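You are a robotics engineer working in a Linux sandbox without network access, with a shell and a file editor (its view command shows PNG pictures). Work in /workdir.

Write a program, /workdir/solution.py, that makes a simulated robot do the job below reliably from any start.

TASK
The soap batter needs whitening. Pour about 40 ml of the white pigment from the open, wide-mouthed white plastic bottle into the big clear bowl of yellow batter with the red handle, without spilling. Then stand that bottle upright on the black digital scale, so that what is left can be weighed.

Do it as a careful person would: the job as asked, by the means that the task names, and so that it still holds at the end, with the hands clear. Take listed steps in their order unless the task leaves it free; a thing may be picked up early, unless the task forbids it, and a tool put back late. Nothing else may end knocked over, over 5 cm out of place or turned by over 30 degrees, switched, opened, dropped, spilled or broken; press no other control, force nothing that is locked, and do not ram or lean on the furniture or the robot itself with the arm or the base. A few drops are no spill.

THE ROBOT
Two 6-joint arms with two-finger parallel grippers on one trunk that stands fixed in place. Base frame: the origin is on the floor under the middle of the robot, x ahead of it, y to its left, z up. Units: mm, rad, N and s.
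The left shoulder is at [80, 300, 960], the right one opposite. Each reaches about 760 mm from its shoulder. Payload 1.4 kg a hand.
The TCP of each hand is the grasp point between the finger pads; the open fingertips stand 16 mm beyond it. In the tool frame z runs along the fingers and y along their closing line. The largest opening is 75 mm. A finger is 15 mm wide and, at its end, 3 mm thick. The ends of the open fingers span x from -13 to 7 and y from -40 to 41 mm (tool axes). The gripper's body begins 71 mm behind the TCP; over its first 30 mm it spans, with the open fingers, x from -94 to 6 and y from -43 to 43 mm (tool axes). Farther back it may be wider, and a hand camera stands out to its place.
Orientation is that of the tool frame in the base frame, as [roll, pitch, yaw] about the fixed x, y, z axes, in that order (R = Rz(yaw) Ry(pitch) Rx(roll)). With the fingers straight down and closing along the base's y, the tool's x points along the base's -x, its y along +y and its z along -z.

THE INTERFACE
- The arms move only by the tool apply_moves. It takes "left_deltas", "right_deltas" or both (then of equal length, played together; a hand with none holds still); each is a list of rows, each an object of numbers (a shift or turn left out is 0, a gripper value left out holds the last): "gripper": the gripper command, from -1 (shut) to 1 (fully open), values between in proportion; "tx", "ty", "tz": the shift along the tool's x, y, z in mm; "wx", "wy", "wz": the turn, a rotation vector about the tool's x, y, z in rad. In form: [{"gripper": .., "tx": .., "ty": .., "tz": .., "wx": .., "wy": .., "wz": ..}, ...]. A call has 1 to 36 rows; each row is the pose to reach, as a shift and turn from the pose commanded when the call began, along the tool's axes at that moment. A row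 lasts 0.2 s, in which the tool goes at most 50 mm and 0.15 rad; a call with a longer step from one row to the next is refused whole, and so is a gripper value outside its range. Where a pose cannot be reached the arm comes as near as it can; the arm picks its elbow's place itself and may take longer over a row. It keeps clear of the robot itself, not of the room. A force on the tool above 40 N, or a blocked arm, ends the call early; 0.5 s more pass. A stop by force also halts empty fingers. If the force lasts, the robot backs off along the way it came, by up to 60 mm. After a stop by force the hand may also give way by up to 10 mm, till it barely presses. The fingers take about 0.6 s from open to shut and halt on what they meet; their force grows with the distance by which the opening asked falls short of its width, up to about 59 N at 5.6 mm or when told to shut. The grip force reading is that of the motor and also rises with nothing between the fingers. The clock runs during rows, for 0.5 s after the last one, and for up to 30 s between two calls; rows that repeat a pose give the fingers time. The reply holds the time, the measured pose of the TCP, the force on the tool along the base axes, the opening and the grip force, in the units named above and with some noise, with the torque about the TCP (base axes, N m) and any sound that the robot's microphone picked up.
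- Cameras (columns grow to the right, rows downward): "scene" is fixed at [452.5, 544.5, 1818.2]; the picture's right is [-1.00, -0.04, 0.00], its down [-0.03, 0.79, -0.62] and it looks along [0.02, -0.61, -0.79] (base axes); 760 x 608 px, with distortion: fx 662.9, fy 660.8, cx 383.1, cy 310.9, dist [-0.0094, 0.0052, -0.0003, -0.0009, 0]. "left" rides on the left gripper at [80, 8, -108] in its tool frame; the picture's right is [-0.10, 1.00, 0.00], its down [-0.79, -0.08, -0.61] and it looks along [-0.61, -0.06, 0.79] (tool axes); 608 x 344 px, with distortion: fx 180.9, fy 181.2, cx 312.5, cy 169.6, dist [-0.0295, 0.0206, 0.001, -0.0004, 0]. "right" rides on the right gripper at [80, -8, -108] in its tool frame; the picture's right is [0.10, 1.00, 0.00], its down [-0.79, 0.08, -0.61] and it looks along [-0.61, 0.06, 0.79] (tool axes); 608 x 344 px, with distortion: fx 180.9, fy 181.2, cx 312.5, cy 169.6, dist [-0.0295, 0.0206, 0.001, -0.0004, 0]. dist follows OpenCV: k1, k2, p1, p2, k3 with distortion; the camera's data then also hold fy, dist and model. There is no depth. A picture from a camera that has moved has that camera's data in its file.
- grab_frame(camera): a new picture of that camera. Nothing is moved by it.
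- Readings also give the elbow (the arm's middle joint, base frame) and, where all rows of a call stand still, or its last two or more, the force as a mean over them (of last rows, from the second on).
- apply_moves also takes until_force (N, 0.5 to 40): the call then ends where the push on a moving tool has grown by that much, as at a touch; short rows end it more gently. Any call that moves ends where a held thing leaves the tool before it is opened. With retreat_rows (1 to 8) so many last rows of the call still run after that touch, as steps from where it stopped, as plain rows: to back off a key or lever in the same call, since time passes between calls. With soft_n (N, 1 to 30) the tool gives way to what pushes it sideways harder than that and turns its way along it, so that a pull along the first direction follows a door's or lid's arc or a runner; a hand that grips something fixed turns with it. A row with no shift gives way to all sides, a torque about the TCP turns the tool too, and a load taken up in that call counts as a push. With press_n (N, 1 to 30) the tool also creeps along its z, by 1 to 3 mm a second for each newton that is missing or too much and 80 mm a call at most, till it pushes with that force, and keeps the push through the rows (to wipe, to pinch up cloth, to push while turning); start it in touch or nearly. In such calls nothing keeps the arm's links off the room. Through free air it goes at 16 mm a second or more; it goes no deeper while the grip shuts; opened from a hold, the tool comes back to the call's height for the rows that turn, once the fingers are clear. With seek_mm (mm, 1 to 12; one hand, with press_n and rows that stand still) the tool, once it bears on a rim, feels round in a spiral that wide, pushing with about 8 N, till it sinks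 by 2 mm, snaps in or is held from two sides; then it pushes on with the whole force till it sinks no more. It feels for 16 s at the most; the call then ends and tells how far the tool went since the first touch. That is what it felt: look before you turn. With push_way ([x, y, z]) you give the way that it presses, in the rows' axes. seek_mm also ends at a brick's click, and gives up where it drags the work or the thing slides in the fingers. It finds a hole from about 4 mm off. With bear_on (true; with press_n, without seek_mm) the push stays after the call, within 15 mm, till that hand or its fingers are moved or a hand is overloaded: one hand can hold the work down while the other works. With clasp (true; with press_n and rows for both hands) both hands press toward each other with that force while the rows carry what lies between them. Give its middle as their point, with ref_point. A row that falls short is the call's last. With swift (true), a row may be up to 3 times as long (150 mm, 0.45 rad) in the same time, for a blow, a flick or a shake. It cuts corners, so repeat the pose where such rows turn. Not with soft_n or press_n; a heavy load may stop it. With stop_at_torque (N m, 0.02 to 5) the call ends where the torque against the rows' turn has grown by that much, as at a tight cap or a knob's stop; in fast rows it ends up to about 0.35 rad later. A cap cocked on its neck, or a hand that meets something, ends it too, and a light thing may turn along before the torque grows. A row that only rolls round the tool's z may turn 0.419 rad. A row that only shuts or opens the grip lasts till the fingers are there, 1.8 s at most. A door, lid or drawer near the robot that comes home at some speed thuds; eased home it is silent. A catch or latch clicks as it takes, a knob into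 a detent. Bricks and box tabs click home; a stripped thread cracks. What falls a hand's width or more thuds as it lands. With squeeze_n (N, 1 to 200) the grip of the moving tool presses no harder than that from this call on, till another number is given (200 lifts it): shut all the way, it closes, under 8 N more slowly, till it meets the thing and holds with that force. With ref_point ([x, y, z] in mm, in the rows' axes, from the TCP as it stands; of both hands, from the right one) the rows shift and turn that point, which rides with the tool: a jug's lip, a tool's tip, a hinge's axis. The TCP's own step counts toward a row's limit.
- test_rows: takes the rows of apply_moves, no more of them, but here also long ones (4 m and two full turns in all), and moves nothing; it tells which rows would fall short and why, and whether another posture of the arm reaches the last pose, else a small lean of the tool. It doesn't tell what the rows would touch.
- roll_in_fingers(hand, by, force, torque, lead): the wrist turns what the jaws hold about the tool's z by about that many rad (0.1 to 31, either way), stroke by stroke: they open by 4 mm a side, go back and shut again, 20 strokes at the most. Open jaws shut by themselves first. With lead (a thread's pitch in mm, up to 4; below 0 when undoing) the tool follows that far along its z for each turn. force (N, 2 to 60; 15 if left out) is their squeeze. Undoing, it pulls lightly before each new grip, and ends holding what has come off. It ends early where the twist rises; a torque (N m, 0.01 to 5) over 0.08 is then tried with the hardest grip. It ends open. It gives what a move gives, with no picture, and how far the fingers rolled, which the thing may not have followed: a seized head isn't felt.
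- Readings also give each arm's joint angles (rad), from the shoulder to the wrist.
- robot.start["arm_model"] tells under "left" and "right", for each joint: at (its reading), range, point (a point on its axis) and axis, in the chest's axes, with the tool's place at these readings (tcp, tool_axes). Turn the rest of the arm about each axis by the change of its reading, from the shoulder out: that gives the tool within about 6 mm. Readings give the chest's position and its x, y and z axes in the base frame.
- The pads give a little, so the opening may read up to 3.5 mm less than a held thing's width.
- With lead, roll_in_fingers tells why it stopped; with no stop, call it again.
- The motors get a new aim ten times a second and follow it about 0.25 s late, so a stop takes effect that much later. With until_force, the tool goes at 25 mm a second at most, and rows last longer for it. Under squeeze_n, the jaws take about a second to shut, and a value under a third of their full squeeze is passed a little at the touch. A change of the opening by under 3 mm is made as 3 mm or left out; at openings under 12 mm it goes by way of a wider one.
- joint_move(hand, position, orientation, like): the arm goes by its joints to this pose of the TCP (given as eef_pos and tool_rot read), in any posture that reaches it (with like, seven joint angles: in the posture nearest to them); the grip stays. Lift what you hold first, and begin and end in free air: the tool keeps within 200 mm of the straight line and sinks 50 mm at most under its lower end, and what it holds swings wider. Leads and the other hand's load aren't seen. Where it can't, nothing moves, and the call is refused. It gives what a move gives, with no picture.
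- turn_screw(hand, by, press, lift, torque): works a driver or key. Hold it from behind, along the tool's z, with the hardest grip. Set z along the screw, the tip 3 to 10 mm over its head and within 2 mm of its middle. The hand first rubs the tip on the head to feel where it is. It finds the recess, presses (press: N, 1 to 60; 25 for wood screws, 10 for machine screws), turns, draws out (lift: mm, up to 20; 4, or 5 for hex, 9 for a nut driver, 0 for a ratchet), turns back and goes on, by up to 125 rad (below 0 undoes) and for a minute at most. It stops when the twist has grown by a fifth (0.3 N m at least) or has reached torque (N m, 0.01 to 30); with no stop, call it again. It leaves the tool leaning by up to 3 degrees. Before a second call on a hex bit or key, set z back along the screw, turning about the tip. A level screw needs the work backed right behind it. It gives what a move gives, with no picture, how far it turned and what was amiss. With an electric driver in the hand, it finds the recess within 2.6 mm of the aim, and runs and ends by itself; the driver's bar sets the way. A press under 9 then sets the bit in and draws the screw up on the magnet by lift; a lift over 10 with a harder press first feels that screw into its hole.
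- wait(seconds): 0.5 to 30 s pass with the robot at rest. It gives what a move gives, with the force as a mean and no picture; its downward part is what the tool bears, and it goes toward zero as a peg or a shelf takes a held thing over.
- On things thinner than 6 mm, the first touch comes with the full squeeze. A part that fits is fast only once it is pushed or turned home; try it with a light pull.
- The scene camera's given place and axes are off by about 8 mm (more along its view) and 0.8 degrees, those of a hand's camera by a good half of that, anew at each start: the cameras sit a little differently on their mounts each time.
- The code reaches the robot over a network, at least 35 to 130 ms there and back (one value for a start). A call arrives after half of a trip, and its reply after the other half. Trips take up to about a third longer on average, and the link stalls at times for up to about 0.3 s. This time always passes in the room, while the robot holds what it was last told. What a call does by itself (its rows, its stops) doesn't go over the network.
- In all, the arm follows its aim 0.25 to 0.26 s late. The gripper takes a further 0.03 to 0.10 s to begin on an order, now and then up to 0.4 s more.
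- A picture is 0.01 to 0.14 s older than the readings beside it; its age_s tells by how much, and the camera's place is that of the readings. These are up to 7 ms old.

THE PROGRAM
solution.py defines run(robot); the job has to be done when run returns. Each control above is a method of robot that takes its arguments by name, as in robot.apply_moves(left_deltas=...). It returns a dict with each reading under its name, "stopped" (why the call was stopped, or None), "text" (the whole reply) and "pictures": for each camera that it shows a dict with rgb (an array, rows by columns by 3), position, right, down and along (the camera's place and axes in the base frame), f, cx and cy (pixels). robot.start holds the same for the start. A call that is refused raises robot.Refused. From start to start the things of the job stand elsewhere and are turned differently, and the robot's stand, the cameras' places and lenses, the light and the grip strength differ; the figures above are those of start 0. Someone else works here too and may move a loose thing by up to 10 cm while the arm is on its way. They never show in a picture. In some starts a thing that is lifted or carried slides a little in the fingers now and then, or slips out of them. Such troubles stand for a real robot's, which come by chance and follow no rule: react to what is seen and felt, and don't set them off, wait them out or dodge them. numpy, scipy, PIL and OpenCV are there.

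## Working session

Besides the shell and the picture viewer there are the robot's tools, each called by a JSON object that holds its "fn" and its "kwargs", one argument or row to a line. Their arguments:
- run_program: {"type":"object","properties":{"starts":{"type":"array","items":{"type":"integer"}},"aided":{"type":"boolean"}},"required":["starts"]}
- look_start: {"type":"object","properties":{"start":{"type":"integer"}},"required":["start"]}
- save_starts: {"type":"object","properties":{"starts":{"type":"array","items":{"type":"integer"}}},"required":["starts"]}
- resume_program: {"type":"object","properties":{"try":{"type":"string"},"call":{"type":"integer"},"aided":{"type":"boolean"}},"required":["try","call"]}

Start 0 reads:
time_s: 0.0
left_eef_pos: [307.0, 302.2, 885.3]
left_tool_rot: [3.135, 0.005, -3.141]
left_wrist_force: [-0.2, 0.8, 1.1]
left_moment: [-0.02, 0.02, 0.04]
left_opening: 74.9
left_finger_force: 0.1
left_joint angles: [-0.003, 0.138, 0.0, 2.063, 0.935, 1.578, -0.003]
left_elbow: [116.1, 300.0, 1222.0]
right_eef_pos: [306.7, -297.7, 884.6]
right_tool_rot: [3.136, 0.005, -3.133]
right_wrist_force: [-0.4, -0.4, 0.1]
right_moment: [0.05, 0.01, 0.01]
right_opening: 74.9
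right_finger_force: 0.1
right_joint angles: [0.005, 0.138, 0.0, 2.065, 0.934, 1.566, -0.003]
right_elbow: [116.1, -300.0, 1221.1]
chest position: [-0.0, 0.1, 959.9]
chest axes: [[1.0, 0.0, 0.0], [0.0, 1.0, 0.0], [0.0, 0.0, 1.0]]
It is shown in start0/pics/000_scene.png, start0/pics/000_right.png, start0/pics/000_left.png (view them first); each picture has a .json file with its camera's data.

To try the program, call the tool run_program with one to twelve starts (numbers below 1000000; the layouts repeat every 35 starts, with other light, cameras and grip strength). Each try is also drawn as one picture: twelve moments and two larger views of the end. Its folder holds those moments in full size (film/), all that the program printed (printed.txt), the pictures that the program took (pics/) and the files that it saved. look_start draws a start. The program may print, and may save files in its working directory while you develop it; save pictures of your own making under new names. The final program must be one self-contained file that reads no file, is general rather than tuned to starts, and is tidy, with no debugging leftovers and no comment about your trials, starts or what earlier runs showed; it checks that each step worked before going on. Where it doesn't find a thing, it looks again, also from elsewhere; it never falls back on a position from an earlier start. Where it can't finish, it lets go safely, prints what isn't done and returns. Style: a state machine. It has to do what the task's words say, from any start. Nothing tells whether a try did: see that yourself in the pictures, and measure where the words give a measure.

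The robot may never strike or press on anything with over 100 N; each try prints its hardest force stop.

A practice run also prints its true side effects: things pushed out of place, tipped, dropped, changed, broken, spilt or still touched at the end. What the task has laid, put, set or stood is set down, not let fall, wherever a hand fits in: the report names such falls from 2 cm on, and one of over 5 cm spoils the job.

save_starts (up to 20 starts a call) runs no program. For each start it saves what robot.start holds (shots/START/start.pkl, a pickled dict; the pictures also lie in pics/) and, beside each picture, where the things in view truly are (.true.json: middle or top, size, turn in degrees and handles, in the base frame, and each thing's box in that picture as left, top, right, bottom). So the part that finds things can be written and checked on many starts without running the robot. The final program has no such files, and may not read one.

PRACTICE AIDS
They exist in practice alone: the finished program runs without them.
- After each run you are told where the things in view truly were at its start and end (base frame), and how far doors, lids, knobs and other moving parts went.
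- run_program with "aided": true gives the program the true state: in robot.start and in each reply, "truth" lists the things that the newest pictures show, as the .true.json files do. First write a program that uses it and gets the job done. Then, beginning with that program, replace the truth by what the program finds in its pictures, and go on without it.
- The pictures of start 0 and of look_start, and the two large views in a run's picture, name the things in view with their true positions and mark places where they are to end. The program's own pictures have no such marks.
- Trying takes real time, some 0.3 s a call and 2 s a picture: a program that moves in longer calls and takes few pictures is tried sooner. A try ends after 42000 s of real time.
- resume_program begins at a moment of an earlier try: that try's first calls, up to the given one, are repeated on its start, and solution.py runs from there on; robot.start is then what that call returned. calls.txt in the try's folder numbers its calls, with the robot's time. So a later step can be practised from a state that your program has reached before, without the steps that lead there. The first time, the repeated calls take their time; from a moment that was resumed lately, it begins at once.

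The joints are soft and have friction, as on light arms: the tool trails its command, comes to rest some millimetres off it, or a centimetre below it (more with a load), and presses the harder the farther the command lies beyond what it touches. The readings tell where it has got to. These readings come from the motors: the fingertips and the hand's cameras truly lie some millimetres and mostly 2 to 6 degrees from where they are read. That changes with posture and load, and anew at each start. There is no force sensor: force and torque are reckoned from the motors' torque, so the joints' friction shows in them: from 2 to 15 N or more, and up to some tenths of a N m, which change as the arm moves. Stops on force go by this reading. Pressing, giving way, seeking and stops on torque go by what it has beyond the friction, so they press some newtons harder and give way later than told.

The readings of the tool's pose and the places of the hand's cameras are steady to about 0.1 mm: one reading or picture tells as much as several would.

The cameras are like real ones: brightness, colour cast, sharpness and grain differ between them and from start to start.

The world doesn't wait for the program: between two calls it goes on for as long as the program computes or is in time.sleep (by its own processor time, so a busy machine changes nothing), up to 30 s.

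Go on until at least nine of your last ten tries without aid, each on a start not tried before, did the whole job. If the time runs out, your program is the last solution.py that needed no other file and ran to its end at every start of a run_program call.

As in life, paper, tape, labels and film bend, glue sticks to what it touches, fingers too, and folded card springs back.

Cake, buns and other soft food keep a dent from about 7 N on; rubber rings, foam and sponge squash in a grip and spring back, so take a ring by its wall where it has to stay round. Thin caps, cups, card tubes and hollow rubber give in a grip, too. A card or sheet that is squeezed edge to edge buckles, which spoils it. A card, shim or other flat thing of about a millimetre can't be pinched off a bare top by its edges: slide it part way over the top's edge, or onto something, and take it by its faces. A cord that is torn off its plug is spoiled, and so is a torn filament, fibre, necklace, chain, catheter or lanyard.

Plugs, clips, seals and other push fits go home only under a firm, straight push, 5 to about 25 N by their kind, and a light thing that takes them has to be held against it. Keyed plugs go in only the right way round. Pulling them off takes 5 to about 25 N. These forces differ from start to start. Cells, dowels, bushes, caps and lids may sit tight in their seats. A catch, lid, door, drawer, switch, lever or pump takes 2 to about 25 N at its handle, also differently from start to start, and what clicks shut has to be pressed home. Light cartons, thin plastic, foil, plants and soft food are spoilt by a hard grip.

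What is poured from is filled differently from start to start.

```bash
cd /workdir; ls -laR . | head -50; cat start0/pics/*.json; nproc; python3 -c "import cv2, numpy, scipy; print(cv2.__version__, numpy.__version__, scipy.__version__)"; python3 --version; pip list 2>/dev/null
```

```text
.:
total 16
drwxr-xr-x  4 agent agent 4096 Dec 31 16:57 .
drwxr-xr-x 22 root  root  4096 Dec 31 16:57 ..
drwxr-xr-x  2 agent agent 4096 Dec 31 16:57 pics
drwxr-xr-x  3 agent agent 4096 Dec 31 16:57 start0

./pics:
total 8
drwxr-xr-x 2 agent agent 4096 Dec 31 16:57 .
drwxr-xr-x 4 agent agent 4096 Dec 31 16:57 ..

./start0:
total 12
drwxr-xr-x 3 agent agent 4096 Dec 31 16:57 .
drwxr-xr-x 4 agent agent 4096 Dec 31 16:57 ..
drwxr-xr-x 2 agent agent 4096 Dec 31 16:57 pics

./start0/pics:
total 1076
drwxr-xr-x 2 agent agent   4096 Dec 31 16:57 .
drwxr-xr-x 3 agent agent   4096 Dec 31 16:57 ..
-rw-r--r-- 1 agent agent    273 Jan  1  1970 000_left.json
-rw-r--r-- 1 agent agent 212551 Jan  1  1970 000_left.png
-rw-r--r-- 1 agent agent    271 Jan  1  1970 000_right.json
-rw-r--r-- 1 agent agent 247791 Jan  1  1970 000_right.png
-rw-r--r-- 1 agent agent    276 Jan  1  1970 000_scene.json
-rw-r--r-- 1 agent agent 614617 Jan  1  1970 000_scene.png
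{"position": [226.1, 308.7, 993.4], "right": [0.0991, 0.9951, 0.0065], "down": [0.7839, -0.0821, 0.6155], "along": [0.613, -0.0559, -0.7881], "f": 180.9, "cx": 312.5, "cy": 169.6, "fy": 181.2, "dist": [-0.0295, 0.0206, 0.001, -0.0004, 0], "model": "radial", "age_s": 0.047}{"position": [226.3, -306.5, 992.2], "right": [-0.1048, 0.9945, 0.004], "down": [0.7837, 0.08, 0.6159], "along": [0.6123, 0.0677, -0.7877], "f": 180.9, "cx": 312.5, "cy": 169.6, "fy": 181.2, "dist": [-0.0295, 0.0206, 0.001, -0.0004, 0], "model": "radial", "age_s": 0.024}{"position": [452.5, 544.5, 1818.2], "right": [-0.9993, -0.0375, 0.0], "down": [-0.0295, 0.7878, -0.6152], "along": [0.0231, -0.6147, -0.7884], "f": 662.9, "cx": 383.1, "cy": 310.9, "fy": 660.8, "dist": [-0.0094, 0.0052, -0.0003, -0.0009, 0], "model": "radial", "age_s": 0.05}2
4.12.0 2.3.5 1.16.1
Python 3.13.15
```

View /workdir/start0/pics/000_scene.png

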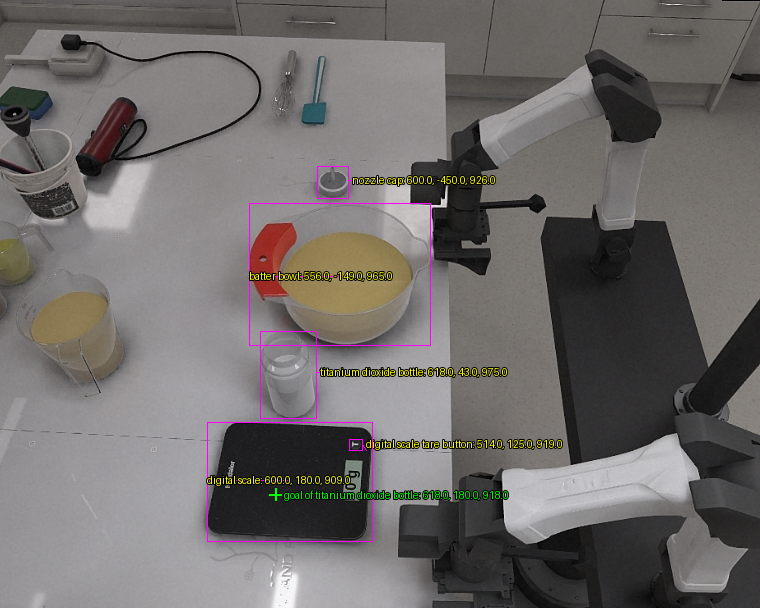

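View /workdir/start0/pics/000_right.png

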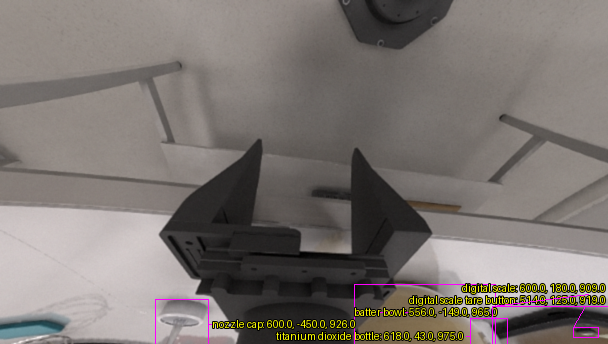

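View /workdir/start0/pics/000_left.png

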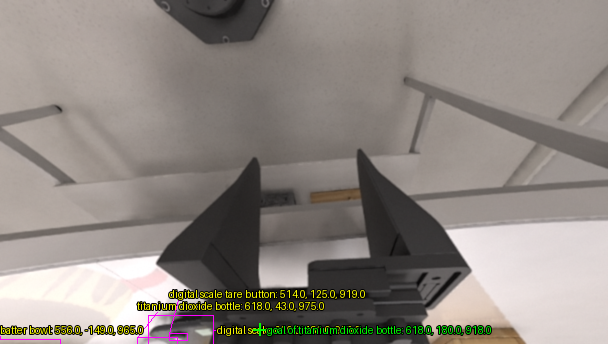

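{"fn": "save_starts", "kwargs": {
  "starts": [0,1,2,3,4,5,6,7,8,9,10,11,12,13,14,15,16,17,18,19]
}}

```text
shots/0: start.pkl, pics/000_scene.true.json, pics/000_right.true.json, pics/000_left.true.json
shots/1: start.pkl, pics/000_scene.true.json, pics/000_right.true.json, pics/000_left.true.json
shots/2: start.pkl, pics/000_scene.true.json, pics/000_right.true.json, pics/000_left.true.json
shots/3: start.pkl, pics/000_scene.true.json, pics/000_right.true.json, pics/000_left.true.json
shots/4: start.pkl, pics/000_scene.true.json, pics/000_right.true.json, pics/000_left.true.json
shots/5: start.pkl, pics/000_scene.true.json, pics/000_right.true.json, pics/000_left.true.json
shots/6: start.pkl, pics/000_scene.true.json, pics/000_right.true.json, pics/000_left.true.json
shots/7: start.pkl, pics/000_scene.true.json, pics/000_right.true.json, pics/000_left.true.json
shots/8: start.pkl, pics/000_scene.true.json, pics/000_right.true.json, pics/000_left.true.json
shots/9: start.pkl, pics/000_scene.true.json, pics/000_right.true.json, pics/000_left.true.json
shots/10: start.pkl, pics/000_scene.true.json, pics/000_right.true.json, pics/000_left.true.json
shots/11: start.pkl, pics/000_scene.true.json, pics/000_right.true.json, pics/000_left.true.json
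shots/12: start.pkl, pics/000_scene.true.json, pics/000_right.true.json, pics/000_left.true.json
shots/13: start.pkl, pics/000_scene.true.json, pics/000_right.true.json, pics/000_left.true.json
shots/14: start.pkl, pics/000_scene.true.json, pics/000_right.true.json, pics/000_left.true.json
shots/15: start.pkl, pics/000_scene.true.json, pics/000_right.true.json, pics/000_left.true.json
shots/16: start.pkl, pics/000_scene.true.json, pics/000_right.true.json, pics/000_left.true.json
shots/17: start.pkl, pics/000_scene.true.json, pics/000_right.true.json, pics/000_left.true.json
shots/18: start.pkl, pics/000_scene.true.json, pics/000_right.true.json, pics/000_left.true.json
shots/19: start.pkl, pics/000_scene.true.json, pics/000_right.true.json, pics/000_left.true.json
```

```bash
cd /workdir; ls -R shots/0; cat shots/0/pics/000_scene.true.json; python3 -c "
import pickle
s=pickle.load(open('shots/0/start.pkl','rb'))
for k,v in s.items():
    if k=='pictures':
        for c,p in v.items(): print(c,{a:(b if a!='rgb' else b.shape) for a,b in p.items()})
    else: print(k,repr(v))
"
```

```text
shots/0:
pics
start.pkl

shots/0/pics:
000_left.json
000_left.png
000_left.true.json
000_right.json
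000_right.png
000_right.true.json
000_scene.json
000_scene.png
000_scene.true.json
{"time_s": 0.0, "things": [{"name": "titanium dioxide bottle", "centre": [618.0, 43.0, 975.0], "size": [69.0, 69.0, 150.0], "yaw": 89.0, "tilt": 0, "foot_top_z": [900.0, 1050.0], "box": [260, 331, 316, 418]}, {"name": "batter bowl", "centre": [556.0, -149.0, 965.0], "size": [287.0, 237.0, 130.0], "yaw": -174.0, "tilt": 0, "foot_top_z": [900.0, 1030.0], "box": [249, 203, 430, 345]}, {"name": "digital scale pan", "top": [618.0, 180.0, 918.0], "size": [146.0, 140.0], "yaw": -90.0}, {"name": "digital scale tare button", "centre": [514.0, 125.0, 919.0], "handles": [[514.0, 125.0, 921.0]], "moves": "slides", "axis": [0.0, 0.0, -1.0], "now": -0.0, "shut_open": [0.0, 2.0], "box": [349, 439, 362, 450]}, {"name": "digital scale", "centre": [600.0, 180.0, 909.0], "size": [170.0, 220.0, 18.0], "yaw": -90.0, "tilt": 0, "foot_top_z": [900.0, 918.0], "box": [207, 422, 372, 541]}, {"name": "nozzle cap", "centre": [600.0, -450.0, 926.0], "size": [61.0, 61.0, 52.0], "yaw": -90.0, "tilt": 0, "foot_top_z": [900.0, 952.0], "box": [317, 166, 348, 198]}]}stopped None
text 'time_s: 0.0\nleft_eef_pos: [307.0, 302.2, 885.3]\nleft_tool_rot: [3.135, 0.005, -3.141]\nleft_wrist_force: [-0.2, 0.8, 1.1]\nleft_moment: [-0.02, 0.02, 0.04]\nleft_opening: 74.9\nleft_finger_force: 0.1\nleft_joint angles: [-0.003, 0.138, 0.0, 2.063, 0.935, 1.578, -0.003]\nleft_elbow: [116.1, 300.0, 1222.0]\nright_eef_pos: [306.7, -297.7, 884.6]\nright_tool_rot: [3.136, 0.005, -3.133]\nright_wrist_force: [-0.4, -0.4, 0.1]\nright_moment: [0.05, 0.01, 0.01]\nright_opening: 74.9\nright_finger_force: 0.1\nright_joint angles: [0.005, 0.138, 0.0, 2.065, 0.934, 1.566, -0.003]\nright_elbow: [116.1, -300.0, 1221.1]\nchest position: [-0.0, 0.1, 959.9]\nchest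 axes: [[1.0, 0.0, 0.0], [0.0, 1.0, 0.0], [0.0, 0.0, 1.0]]'
time_s 0.0
left_eef_pos [307.0, 302.2, 885.3]
left_tool_rot [3.135, 0.005, -3.141]
left_wrist_force [-0.2, 0.8, 1.1]
left_moment [-0.02, 0.02, 0.04]
left_opening 74.9
left_finger_force 0.1
left_joint angles [-0.003, 0.138, 0.0, 2.063, 0.935, 1.578, -0.003]
left_elbow [116.1, 300.0, 1222.0]
right_eef_pos [306.7, -297.7, 884.6]
right_tool_rot [3.136, 0.005, -3.133]
right_wrist_force [-0.4, -0.4, 0.1]
right_moment [0.05, 0.01, 0.01]
right_opening 74.9
right_finger_force 0.1
right_joint angles [0.005, 0.138, 0.0, 2.065, 0.934, 1.566, -0.003]
right_elbow [116.1, -300.0, 1221.1]
chest position [-0.0, 0.1, 959.9]
chest axes [[1.0, 0.0, 0.0], [0.0, 1.0, 0.0], [0.0, 0.0, 1.0]]
scene {'position': array([ 452.5,  544.5, 1818.2]), 'right': array([-0.9993, -0.0375,  0.    ]), 'down': array([-0.0295,  0.7878, -0.6152]), 'along': array([ 0.0231, -0.6147, -0.7884]), 'f': 662.9, 'cx': 383.1, 'cy': 310.9, 'fy': 660.8, 'dist': array([-0.0094,  0.0052, -0.0003, -0.0009,  0.    ]), 'model': 'radial', 'age_s': 0.05, 'rgb': (608, 760, 3)}
right {'position': array([ 226.3, -306.5,  992.2]), 'right': array([-0.1048,  0.9945,  0.004 ]), 'down': array([0.7837, 0.08  , 0.6159]), 'along': array([ 0.6123,  0.0677, -0.7877]), 'f': 180.9, 'cx': 312.5, 'cy': 169.6, 'fy': 181.2, 'dist': array([-0.0295,  0.0206,  0.001 , -0.0004,  0.    ]), 'model': 'radial', 'age_s': 0.024, 'rgb': (344, 608, 3)}
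left {'position': array([226.1, 308.7, 993.4]), 'right': array([0.0991, 0.9951, 0.0065]), 'down': array([ 0.7839, -0.0821,  0.6155]), 'along': array([ 0.613 , -0.0559, -0.7881]), 'f': 180.9, 'cx': 312.5, 'cy': 169.6, 'fy': 181.2, 'dist': array([-0.0295,  0.0206,  0.001 , -0.0004,  0.    ]), 'model': 'radial', 'age_s': 0.047, 'rgb': (344, 608, 3)}
arm_model {'left': {'at': [-0.00384, 0.13718, 0.0, 2.06298, 0.9355, 1.57813, -0.00436], 'range': [[-2.58309, 3.01942], [-1.53589, 2.05949], [0.0, 0.0], [0.03491, 3.05433], [-1.53589, 1.53589], [0.03491, 3.10669], [-2.05949, 2.05949]], 'point': [[60.0, 300.0, -40.9], [80.0, 300.1, 0.0], [80.0, 300.1, 0.0], [116.1, 300.2, 261.5], [349.5, 301.1, 165.8], [389.4, 301.3, 92.0], [350.1, 301.4, 56.5]], 'axis': [[0.0, 0.0, -1.0], [-0.0038, 1.0, 0.0], [0.0, 0.0, 0.0], [-0.0038, 1.0, 0.0], [-0.0038, 1.0, 0.0], [1.0, 0.0038, 0.0059], [-0.0058, -0.0073, 1.0]], 'slides': [False, False, False, False, False, False, False], 'tcp': [306.9, 302.3, -74.8], 'tool_axes': [[-1.0, 0.0004, -0.0058], [0.0004, 1.0, 0.0073], [0.0058, 0.0073, -1.0]]}, 'right': {'at': [0.00559, 0.1384, 0.0, 2.06472, 0.93323, 1.56539, -0.00297], 'range': [[-2.58309, 3.01942], [-1.53589, 2.05949], [0.0, 0.0], [0.03491, 3.05433], [-1.53589, 1.53589], [0.03491, 3.10669], [-2.05949, 2.05949]], 'point': [[60.0, -300.0, -40.9], [80.0, -299.9, 0.0], [80.0, -299.9, 0.0], [116.4, -299.7, 261.5], [349.5, -298.4, 165.1], [389.4, -298.2, 91.3], [350.1, -298.2, 55.8]], 'axis': [[0.0, 0.0, 1.0], [-0.0056, 1.0, 0.0], [0.0, 0.0, 0.0], [-0.0056, 1.0, 0.0], [-0.0056, 1.0, 0.0], [-1.0, -0.0056, -0.0054], [0.0053, 0.0055, -1.0]], 'slides': [False, False, False, False, False, False, False], 'tcp': [306.8, -297.8, -75.4], 'tool_axes': [[-1.0, -0.0085, -0.0054], [-0.0085, 1.0, 0.0054], [0.0053, 0.0055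, -1.0]]}}
```

```bash
cd /workdir; cat > dump.py <<'E'
import pickle,json,sys,glob,os
for d in sorted(glob.glob('shots/*'),key=lambda s:int(s.split('/')[1])):
    s=pickle.load(open(d+'/start.pkl','rb'))
    t=json.load(open(d+'/pics/000_scene.true.json'))
    o=[]
    for th in t['things']:
        n=th['name']
        if 'tare' in n: continue
        o.append(f"{n[-6:]} {th.get('centre',th.get('top'))} y{th.get('yaw')}" + (f" s{th['size']}" if 'bottle' in n else ''))
    print(d.split('/')[1],' | '.join(o))
    p=s['pictures']['scene']
    print('    cam',p['position'],p['along'],p['f'],s['left_eef_pos'],s['right_eef_pos'],s['chest position'])
E
python3 dump.py
python3 -c "
import cv2,numpy as np
for k in range(2):
  ims=[cv2.imread(f'shots/{i}/pics/000_scene.png') for i in range(k*6,k*6+6)]
  cv2.imwrite(f'pics/m{k}.png',np.vstack([np.hstack(ims[:3]),np.hstack(ims[3:])]))
"
```

```text
0 bottle [618.0, 43.0, 975.0] y89.0 s[69.0, 69.0, 150.0] | r bowl [556.0, -149.0, 965.0] y-174.0 | le pan [618.0, 180.0, 918.0] y-90.0 |  scale [600.0, 180.0, 909.0] y-90.0 | le cap [600.0, -450.0, 926.0] y-90.0
    cam [ 452.5  544.5 1818.2] [ 0.0231 -0.6147 -0.7884] 662.9 [307.0, 302.2, 885.3] [306.7, -297.7, 884.6] [-0.0, 0.1, 959.9]
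1 bottle [550.0, -10.0, 975.0] y-90.0 s[69.0, 69.0, 150.0] | r bowl [535.0, -229.0, 965.0] y158.0 | le pan [568.0, 130.0, 918.0] y-90.0 |  scale [550.0, 130.0, 909.0] y-90.0 | le cap [550.0, -500.0, 926.0] y-90.0
    cam [1235.8 -212.3 1620.8] [-0.8266  0.1073 -0.5524] 808.1 [305.5, 300.4, 1032.2] [236.5, -463.4, 1034.1] [0.1, 0.1, 960.1]
2 bottle [470.0, 35.0, 975.0] y59.0 s[69.0, 69.0, 150.0] | r bowl [581.0, -203.0, 965.0] y-70.0 | le pan [568.0, 180.0, 918.0] y-90.0 |  scale [550.0, 180.0, 909.0] y-90.0 | le cap [550.0, -450.0, 926.0] y-90.0
    cam [ 907.5 -592.8 1769.5] [-0.4129  0.4944 -0.7649] 659.9 [305.4, 300.0, 1032.2] [236.2, -462.3, 1034.0] [-0.0, 0.1, 959.9]
3 bottle [689.0, -103.0, 975.0] y86.0 s[69.0, 69.0, 150.0] | r bowl [715.0, -299.0, 965.0] y92.0 | le pan [618.0, 80.0, 918.0] y-90.0 |  scale [600.0, 80.0, 909.0] y-90.0 | le cap [600.0, -550.0, 926.0] y-90.0
    cam [ 178.1  584.1 2196.1] [ 0.2549 -0.5485 -0.7964] 811.3 [305.2, 301.5, 884.7] [306.4, -300.1, 884.6] [0.0, -0.0, 959.9]
4 bottle [550.0, -60.0, 975.0] y-90.0 s[69.0, 69.0, 150.0] | r bowl [602.0, -313.0, 965.0] y108.0 | le pan [568.0, 80.0, 918.0] y-90.0 | le cap [550.0, -550.0, 926.0] y-90.0 |  scale [550.0, 80.0, 909.0] y-90.0
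    cam [ 521.3 -667.2 1874.5] [ 0.025   0.5219 -0.8527] 703.3 [306.2, 300.0, 1033.2] [237.2, -463.3, 1034.8] [-0.1, -0.1, 960.1]
5 bottle [600.0, -10.0, 975.0] y-90.0 s[69.0, 69.0, 150.0] | r bowl [637.0, -221.0, 965.0] y0.0 | le pan [618.0, 130.0, 918.0] y-90.0 |  scale [600.0, 130.0, 909.0] y-90.0 | le cap [600.0, -500.0, 926.0] y-90.0
    cam [ -20.9  776.8 1921.7] [ 0.3838 -0.6288 -0.6762] 724.7 [307.1, 298.0, 885.1] [307.4, -302.1, 884.5] [0.1, -0.1, 959.9]
6 bottle [600.0, 140.0, 975.0] y-90.0 s[69.0, 69.0, 150.0] | r bowl [627.0, -112.0, 965.0] y166.0 | le pan [618.0, 280.0, 918.0] y-90.0 |  scale [600.0, 280.0, 909.0] y-90.0 | le cap [600.0, -350.0, 926.0] y-90.0
    cam [ -30.5  726.  2013.4] [ 0.4053 -0.5382 -0.739 ] 794.0 [308.3, 302.7, 884.5] [306.3, -302.4, 884.2] [0.1, 0.1, 959.8]
7 bottle [707.0, 19.0, 975.0] y-129.0 s[69.0, 69.0, 150.0] | r bowl [616.0, -209.0, 965.0] y-162.0 | le pan [618.0, 180.0, 918.0] y-90.0 |  scale [600.0, 180.0, 909.0] y-90.0 | le cap [600.0, -450.0, 926.0] y-90.0
    cam [1025.9  218.  1876.3] [-0.5134 -0.3294 -0.7924] 742.9 [306.4, 301.3, 885.1] [306.4, -302.4, 884.4] [-0.0, -0.1, 960.0]
8 bottle [550.0, -60.0, 975.0] y-90.0 s[69.0, 69.0, 150.0] | r bowl [616.0, -313.0, 965.0] y-179.0 | le pan [568.0, 80.0, 918.0] y-90.0 | le cap [550.0, -550.0, 926.0] y-90.0 |  scale [550.0, 80.0, 909.0] y-90.0
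    cam [1144.8 -528.2 1618.6] [-0.7032  0.35   -0.6189] 706.3 [303.2, 301.3, 1031.5] [237.5, -462.6, 1034.3] [-0.0, -0.1, 959.9]
9 bottle [600.0, 40.0, 975.0] y-90.0 s[69.0, 69.0, 150.0] | r bowl [710.0, -183.0, 965.0] y95.0 | le pan [618.0, 180.0, 918.0] y-90.0 |  scale [600.0, 180.0, 909.0] y-90.0 | le cap [600.0, -450.0, 926.0] y-90.0
    cam [ 139.4 -547.  1750.5] [ 0.4289  0.4723 -0.77  ] 626.2 [306.2, 302.5, 885.1] [306.2, -300.6, 884.8] [-0.0, -0.1, 960.0]
10 bottle [550.0, -10.0, 975.0] y-90.0 s[69.0, 69.0, 150.0] | r bowl [529.0, -200.0, 965.0] y-176.0 | le pan [568.0, 130.0, 918.0] y-90.0 |  scale [550.0, 130.0, 909.0] y-90.0 | le cap [550.0, -500.0, 926.0] y-90.0
    cam [-119.8 -639.2 2092.6] [ 0.4111  0.407  -0.8156] 811.3 [305.8, 300.2, 1033.7] [237.4, -463.9, 1034.7] [0.2, 0.1, 960.0]
11 bottle [550.0, -60.0, 975.0] y-90.0 s[69.0, 69.0, 150.0] | r bowl [552.0, -313.0, 965.0] y-173.0 | le pan [568.0, 80.0, 918.0] y-90.0 | le cap [550.0, -550.0, 926.0] y-90.0 |  scale [550.0, 80.0, 909.0] y-90.0
    cam [ 209.   396.9 1866.3] [ 0.2647 -0.5716 -0.7767] 686.9 [305.2, 300.2, 1032.9] [237.0, -462.6, 1034.7] [0.0, 0.0, 960.2]
12 bottle [600.0, -10.0, 975.0] y-90.0 s[69.0, 69.0, 150.0] | r bowl [630.0, -225.0, 965.0] y0.0 | le pan [618.0, 130.0, 918.0] y-90.0 |  scale [600.0, 130.0, 909.0] y-90.0 | le cap [600.0, -500.0, 926.0] y-90.0
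    cam [ 108.2  662.8 2097. ] [ 0.2824 -0.5308 -0.799 ] 723.2 [305.3, 302.4, 885.3] [306.4, -302.3, 884.5] [-0.0, -0.0, 960.0]
13 bottle [441.0, -8.0, 975.0] y-2.0 s[69.0, 69.0, 150.0] | r bowl [605.0, -242.0, 965.0] y76.0 | le pan [568.0, 130.0, 918.0] y-90.0 |  scale [550.0, 130.0, 909.0] y-90.0 | le cap [550.0, -500.0, 926.0] y-90.0
    cam [  15.1 -598.4 1730. ] [ 0.4686  0.4628 -0.7525] 611.3 [305.5, 300.6, 1033.2] [238.2, -460.4, 1034.5] [0.2, 0.1, 960.0]
14 bottle [600.0, -60.0, 975.0] y-90.0 s[69.0, 69.0, 150.0] | r bowl [681.0, -291.0, 965.0] y107.0 | le pan [618.0, 80.0, 918.0] y-90.0 |  scale [600.0, 80.0, 909.0] y-90.0 | le cap [600.0, -550.0, 926.0] y-90.0
    cam [1007.1 -719.2 1712.7] [-0.4504  0.5314 -0.7175] 655.9 [306.1, 300.8, 885.3] [308.0, -302.7, 884.8] [-0.0, -0.0, 960.0]
15 bottle [600.0, -10.0, 975.0] y-90.0 s[69.0, 69.0, 150.0] | r bowl [637.0, -247.0, 965.0] y5.0 | le pan [618.0, 130.0, 918.0] y-90.0 |  scale [600.0, 130.0, 909.0] y-90.0 | le cap [600.0, -500.0, 926.0] y-90.0
    cam [ 356.6  698.8 1647.4] [ 0.1758 -0.8029 -0.5697] 675.0 [302.8, 297.9, 891.5] [306.3, -302.9, 884.6] [-0.0, -0.0, 959.9]
16 bottle [550.0, 90.0, 975.0] y-90.0 s[69.0, 69.0, 150.0] | r bowl [606.0, -191.0, 965.0] y-19.0 | le pan [568.0, 230.0, 918.0] y-90.0 |  scale [550.0, 230.0, 909.0] y-90.0 | le cap [550.0, -400.0, 926.0] y-90.0
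    cam [ 141.9 -627.5 1789.6] [ 0.3567  0.4933 -0.7934] 560.1 [305.9, 301.7, 1032.9] [238.1, -461.6, 1034.3] [-0.0, -0.1, 960.0]
17 bottle [472.0, 33.0, 975.0] y-33.0 s[69.0, 69.0, 150.0] | r bowl [617.0, -193.0, 965.0] y-87.0 | le pan [568.0, 180.0, 918.0] y-90.0 |  scale [550.0, 180.0, 909.0] y-90.0 | le cap [550.0, -450.0, 926.0] y-90.0
    cam [ 552.9  486.9 1849.6] [-0.0999 -0.5592 -0.823 ] 650.9 [303.2, 300.7, 1032.9] [236.7, -462.9, 1034.6] [-0.0, 0.1, 959.9]
18 bottle [550.0, 90.0, 975.0] y-90.0 s[69.0, 69.0, 150.0] | r bowl [649.0, -119.0, 965.0] y95.0 | le pan [568.0, 230.0, 918.0] y-90.0 |  scale [550.0, 230.0, 909.0] y-90.0 | le cap [550.0, -400.0, 926.0] y-90.0
    cam [ 646.4  483.5 1866.2] [-0.1415 -0.5082 -0.8495] 685.7 [305.2, 297.6, 1032.9] [236.4, -463.6, 1034.6] [-0.1, -0.1, 960.1]
19 bottle [550.0, -10.0, 975.0] y-90.0 s[69.0, 69.0, 150.0] | r bowl [611.0, -213.0, 965.0] y86.0 | le pan [568.0, 130.0, 918.0] y-90.0 |  scale [550.0, 130.0, 909.0] y-90.0 | le cap [550.0, -500.0, 926.0] y-90.0
    cam [  52.8 -759.2 2114.5] [ 0.3159  0.4624 -0.8285] 811.3 [305.6, 300.3, 1033.4] [237.3, -462.8, 1034.9] [-0.1, -0.0, 960.1]
```

View /workdir/pics/m0.png

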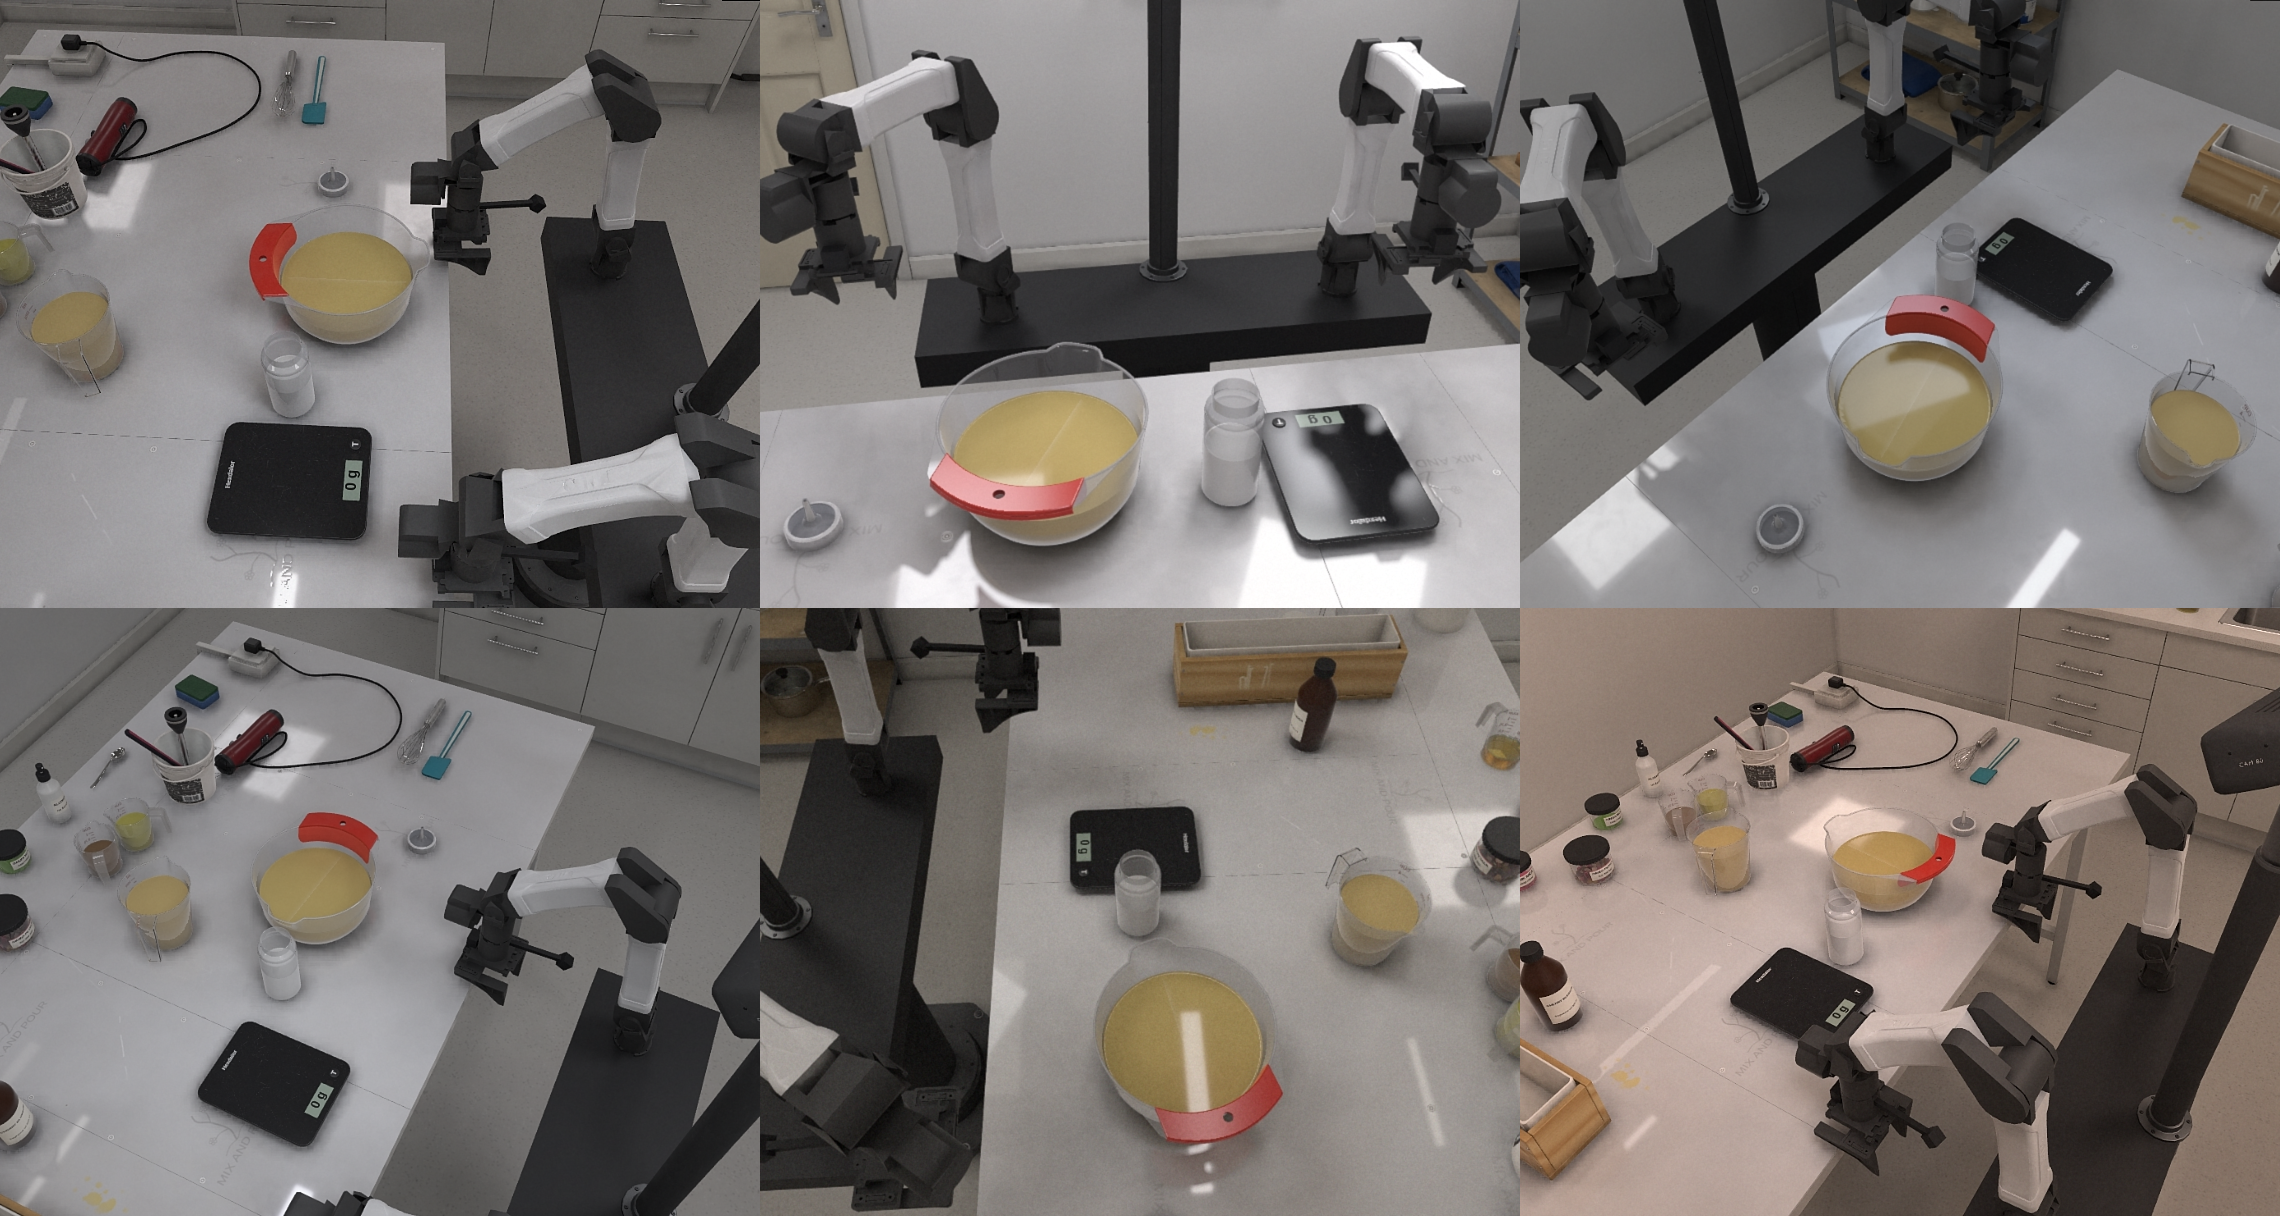

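View /workdir/pics/m1.png

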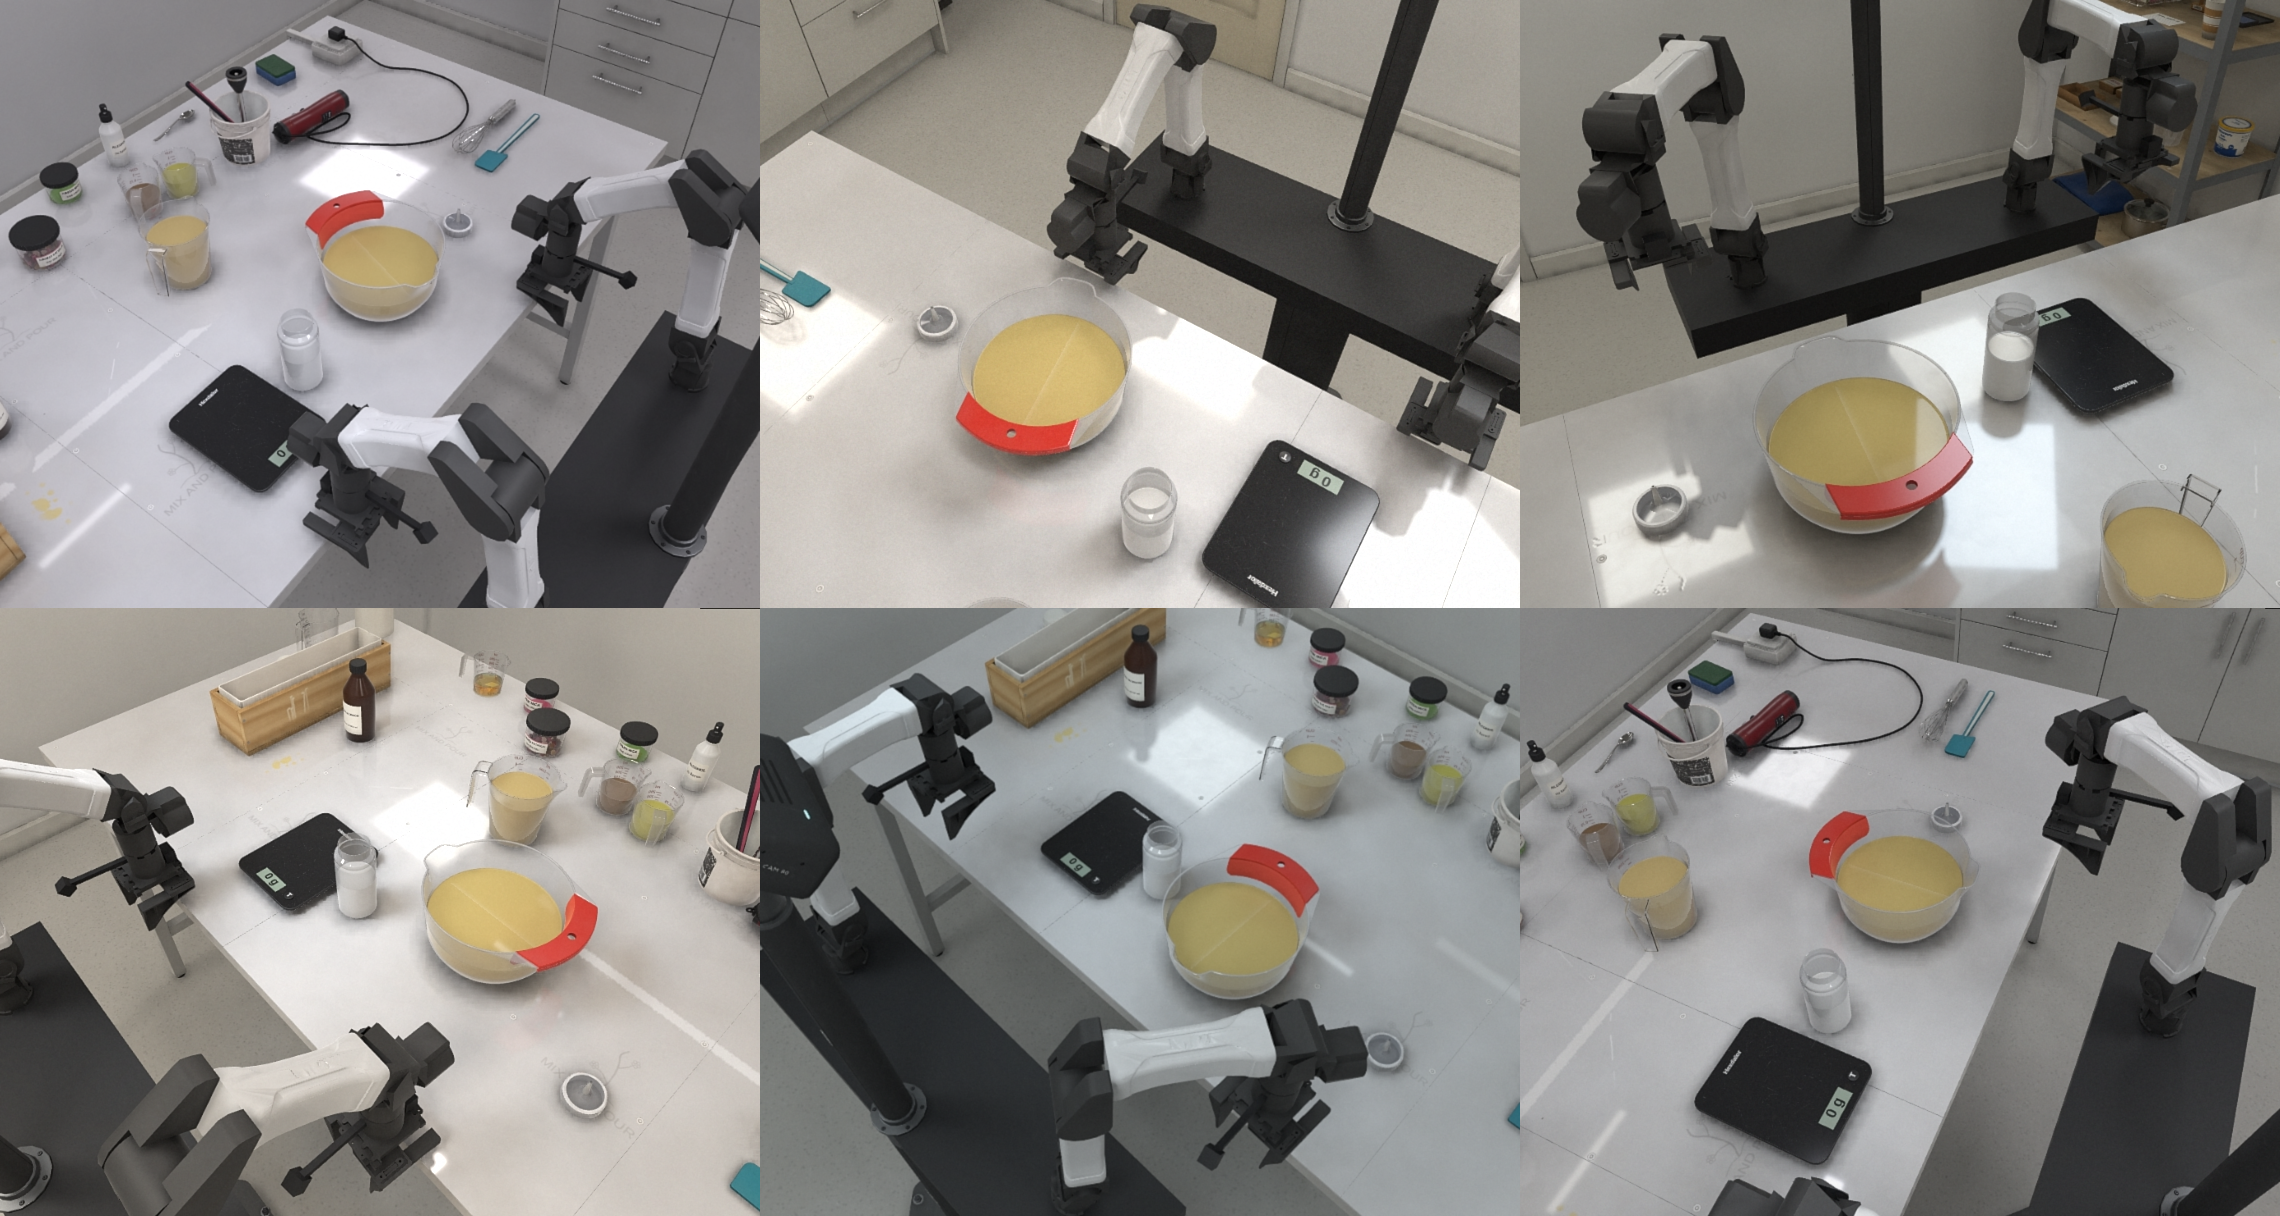

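```bash
cd /workdir; cat > crops.py <<'E'
import cv2,numpy as np,json
ims=[]
for i in range(20):
    im=cv2.imread(f'shots/{i}/pics/000_scene.png')
    t=json.load(open(f'shots/{i}/pics/000_scene.true.json'))
    b=[x for x in t['things'] if 'bottle' in x['name']][0]['box']
    cx,cy=(b[0]+b[2])//2,(b[1]+b[3])//2
    im=cv2.copyMakeBorder(im,100,100,100,100,cv2.BORDER_CONSTANT)
    c=im[cy+100-70:cy+100+70,cx+100-50:cx+100+50]
    c=cv2.resize(c,None,fx=4,fy=4,interpolation=cv2.INTER_CUBIC)
    cv2.putText(c,str(i),(5,25),0,0.8,(0,0,255),2)
    ims.append(c)
for k in range(2):
    cv2.imwrite(f'pics/c{k}.png',np.vstack([np.hstack(ims[k*10:k*10+5]),np.hstack(ims[k*10+5:k*10+10])]))
E
python3 crops.py
```

```text
(no output)
```

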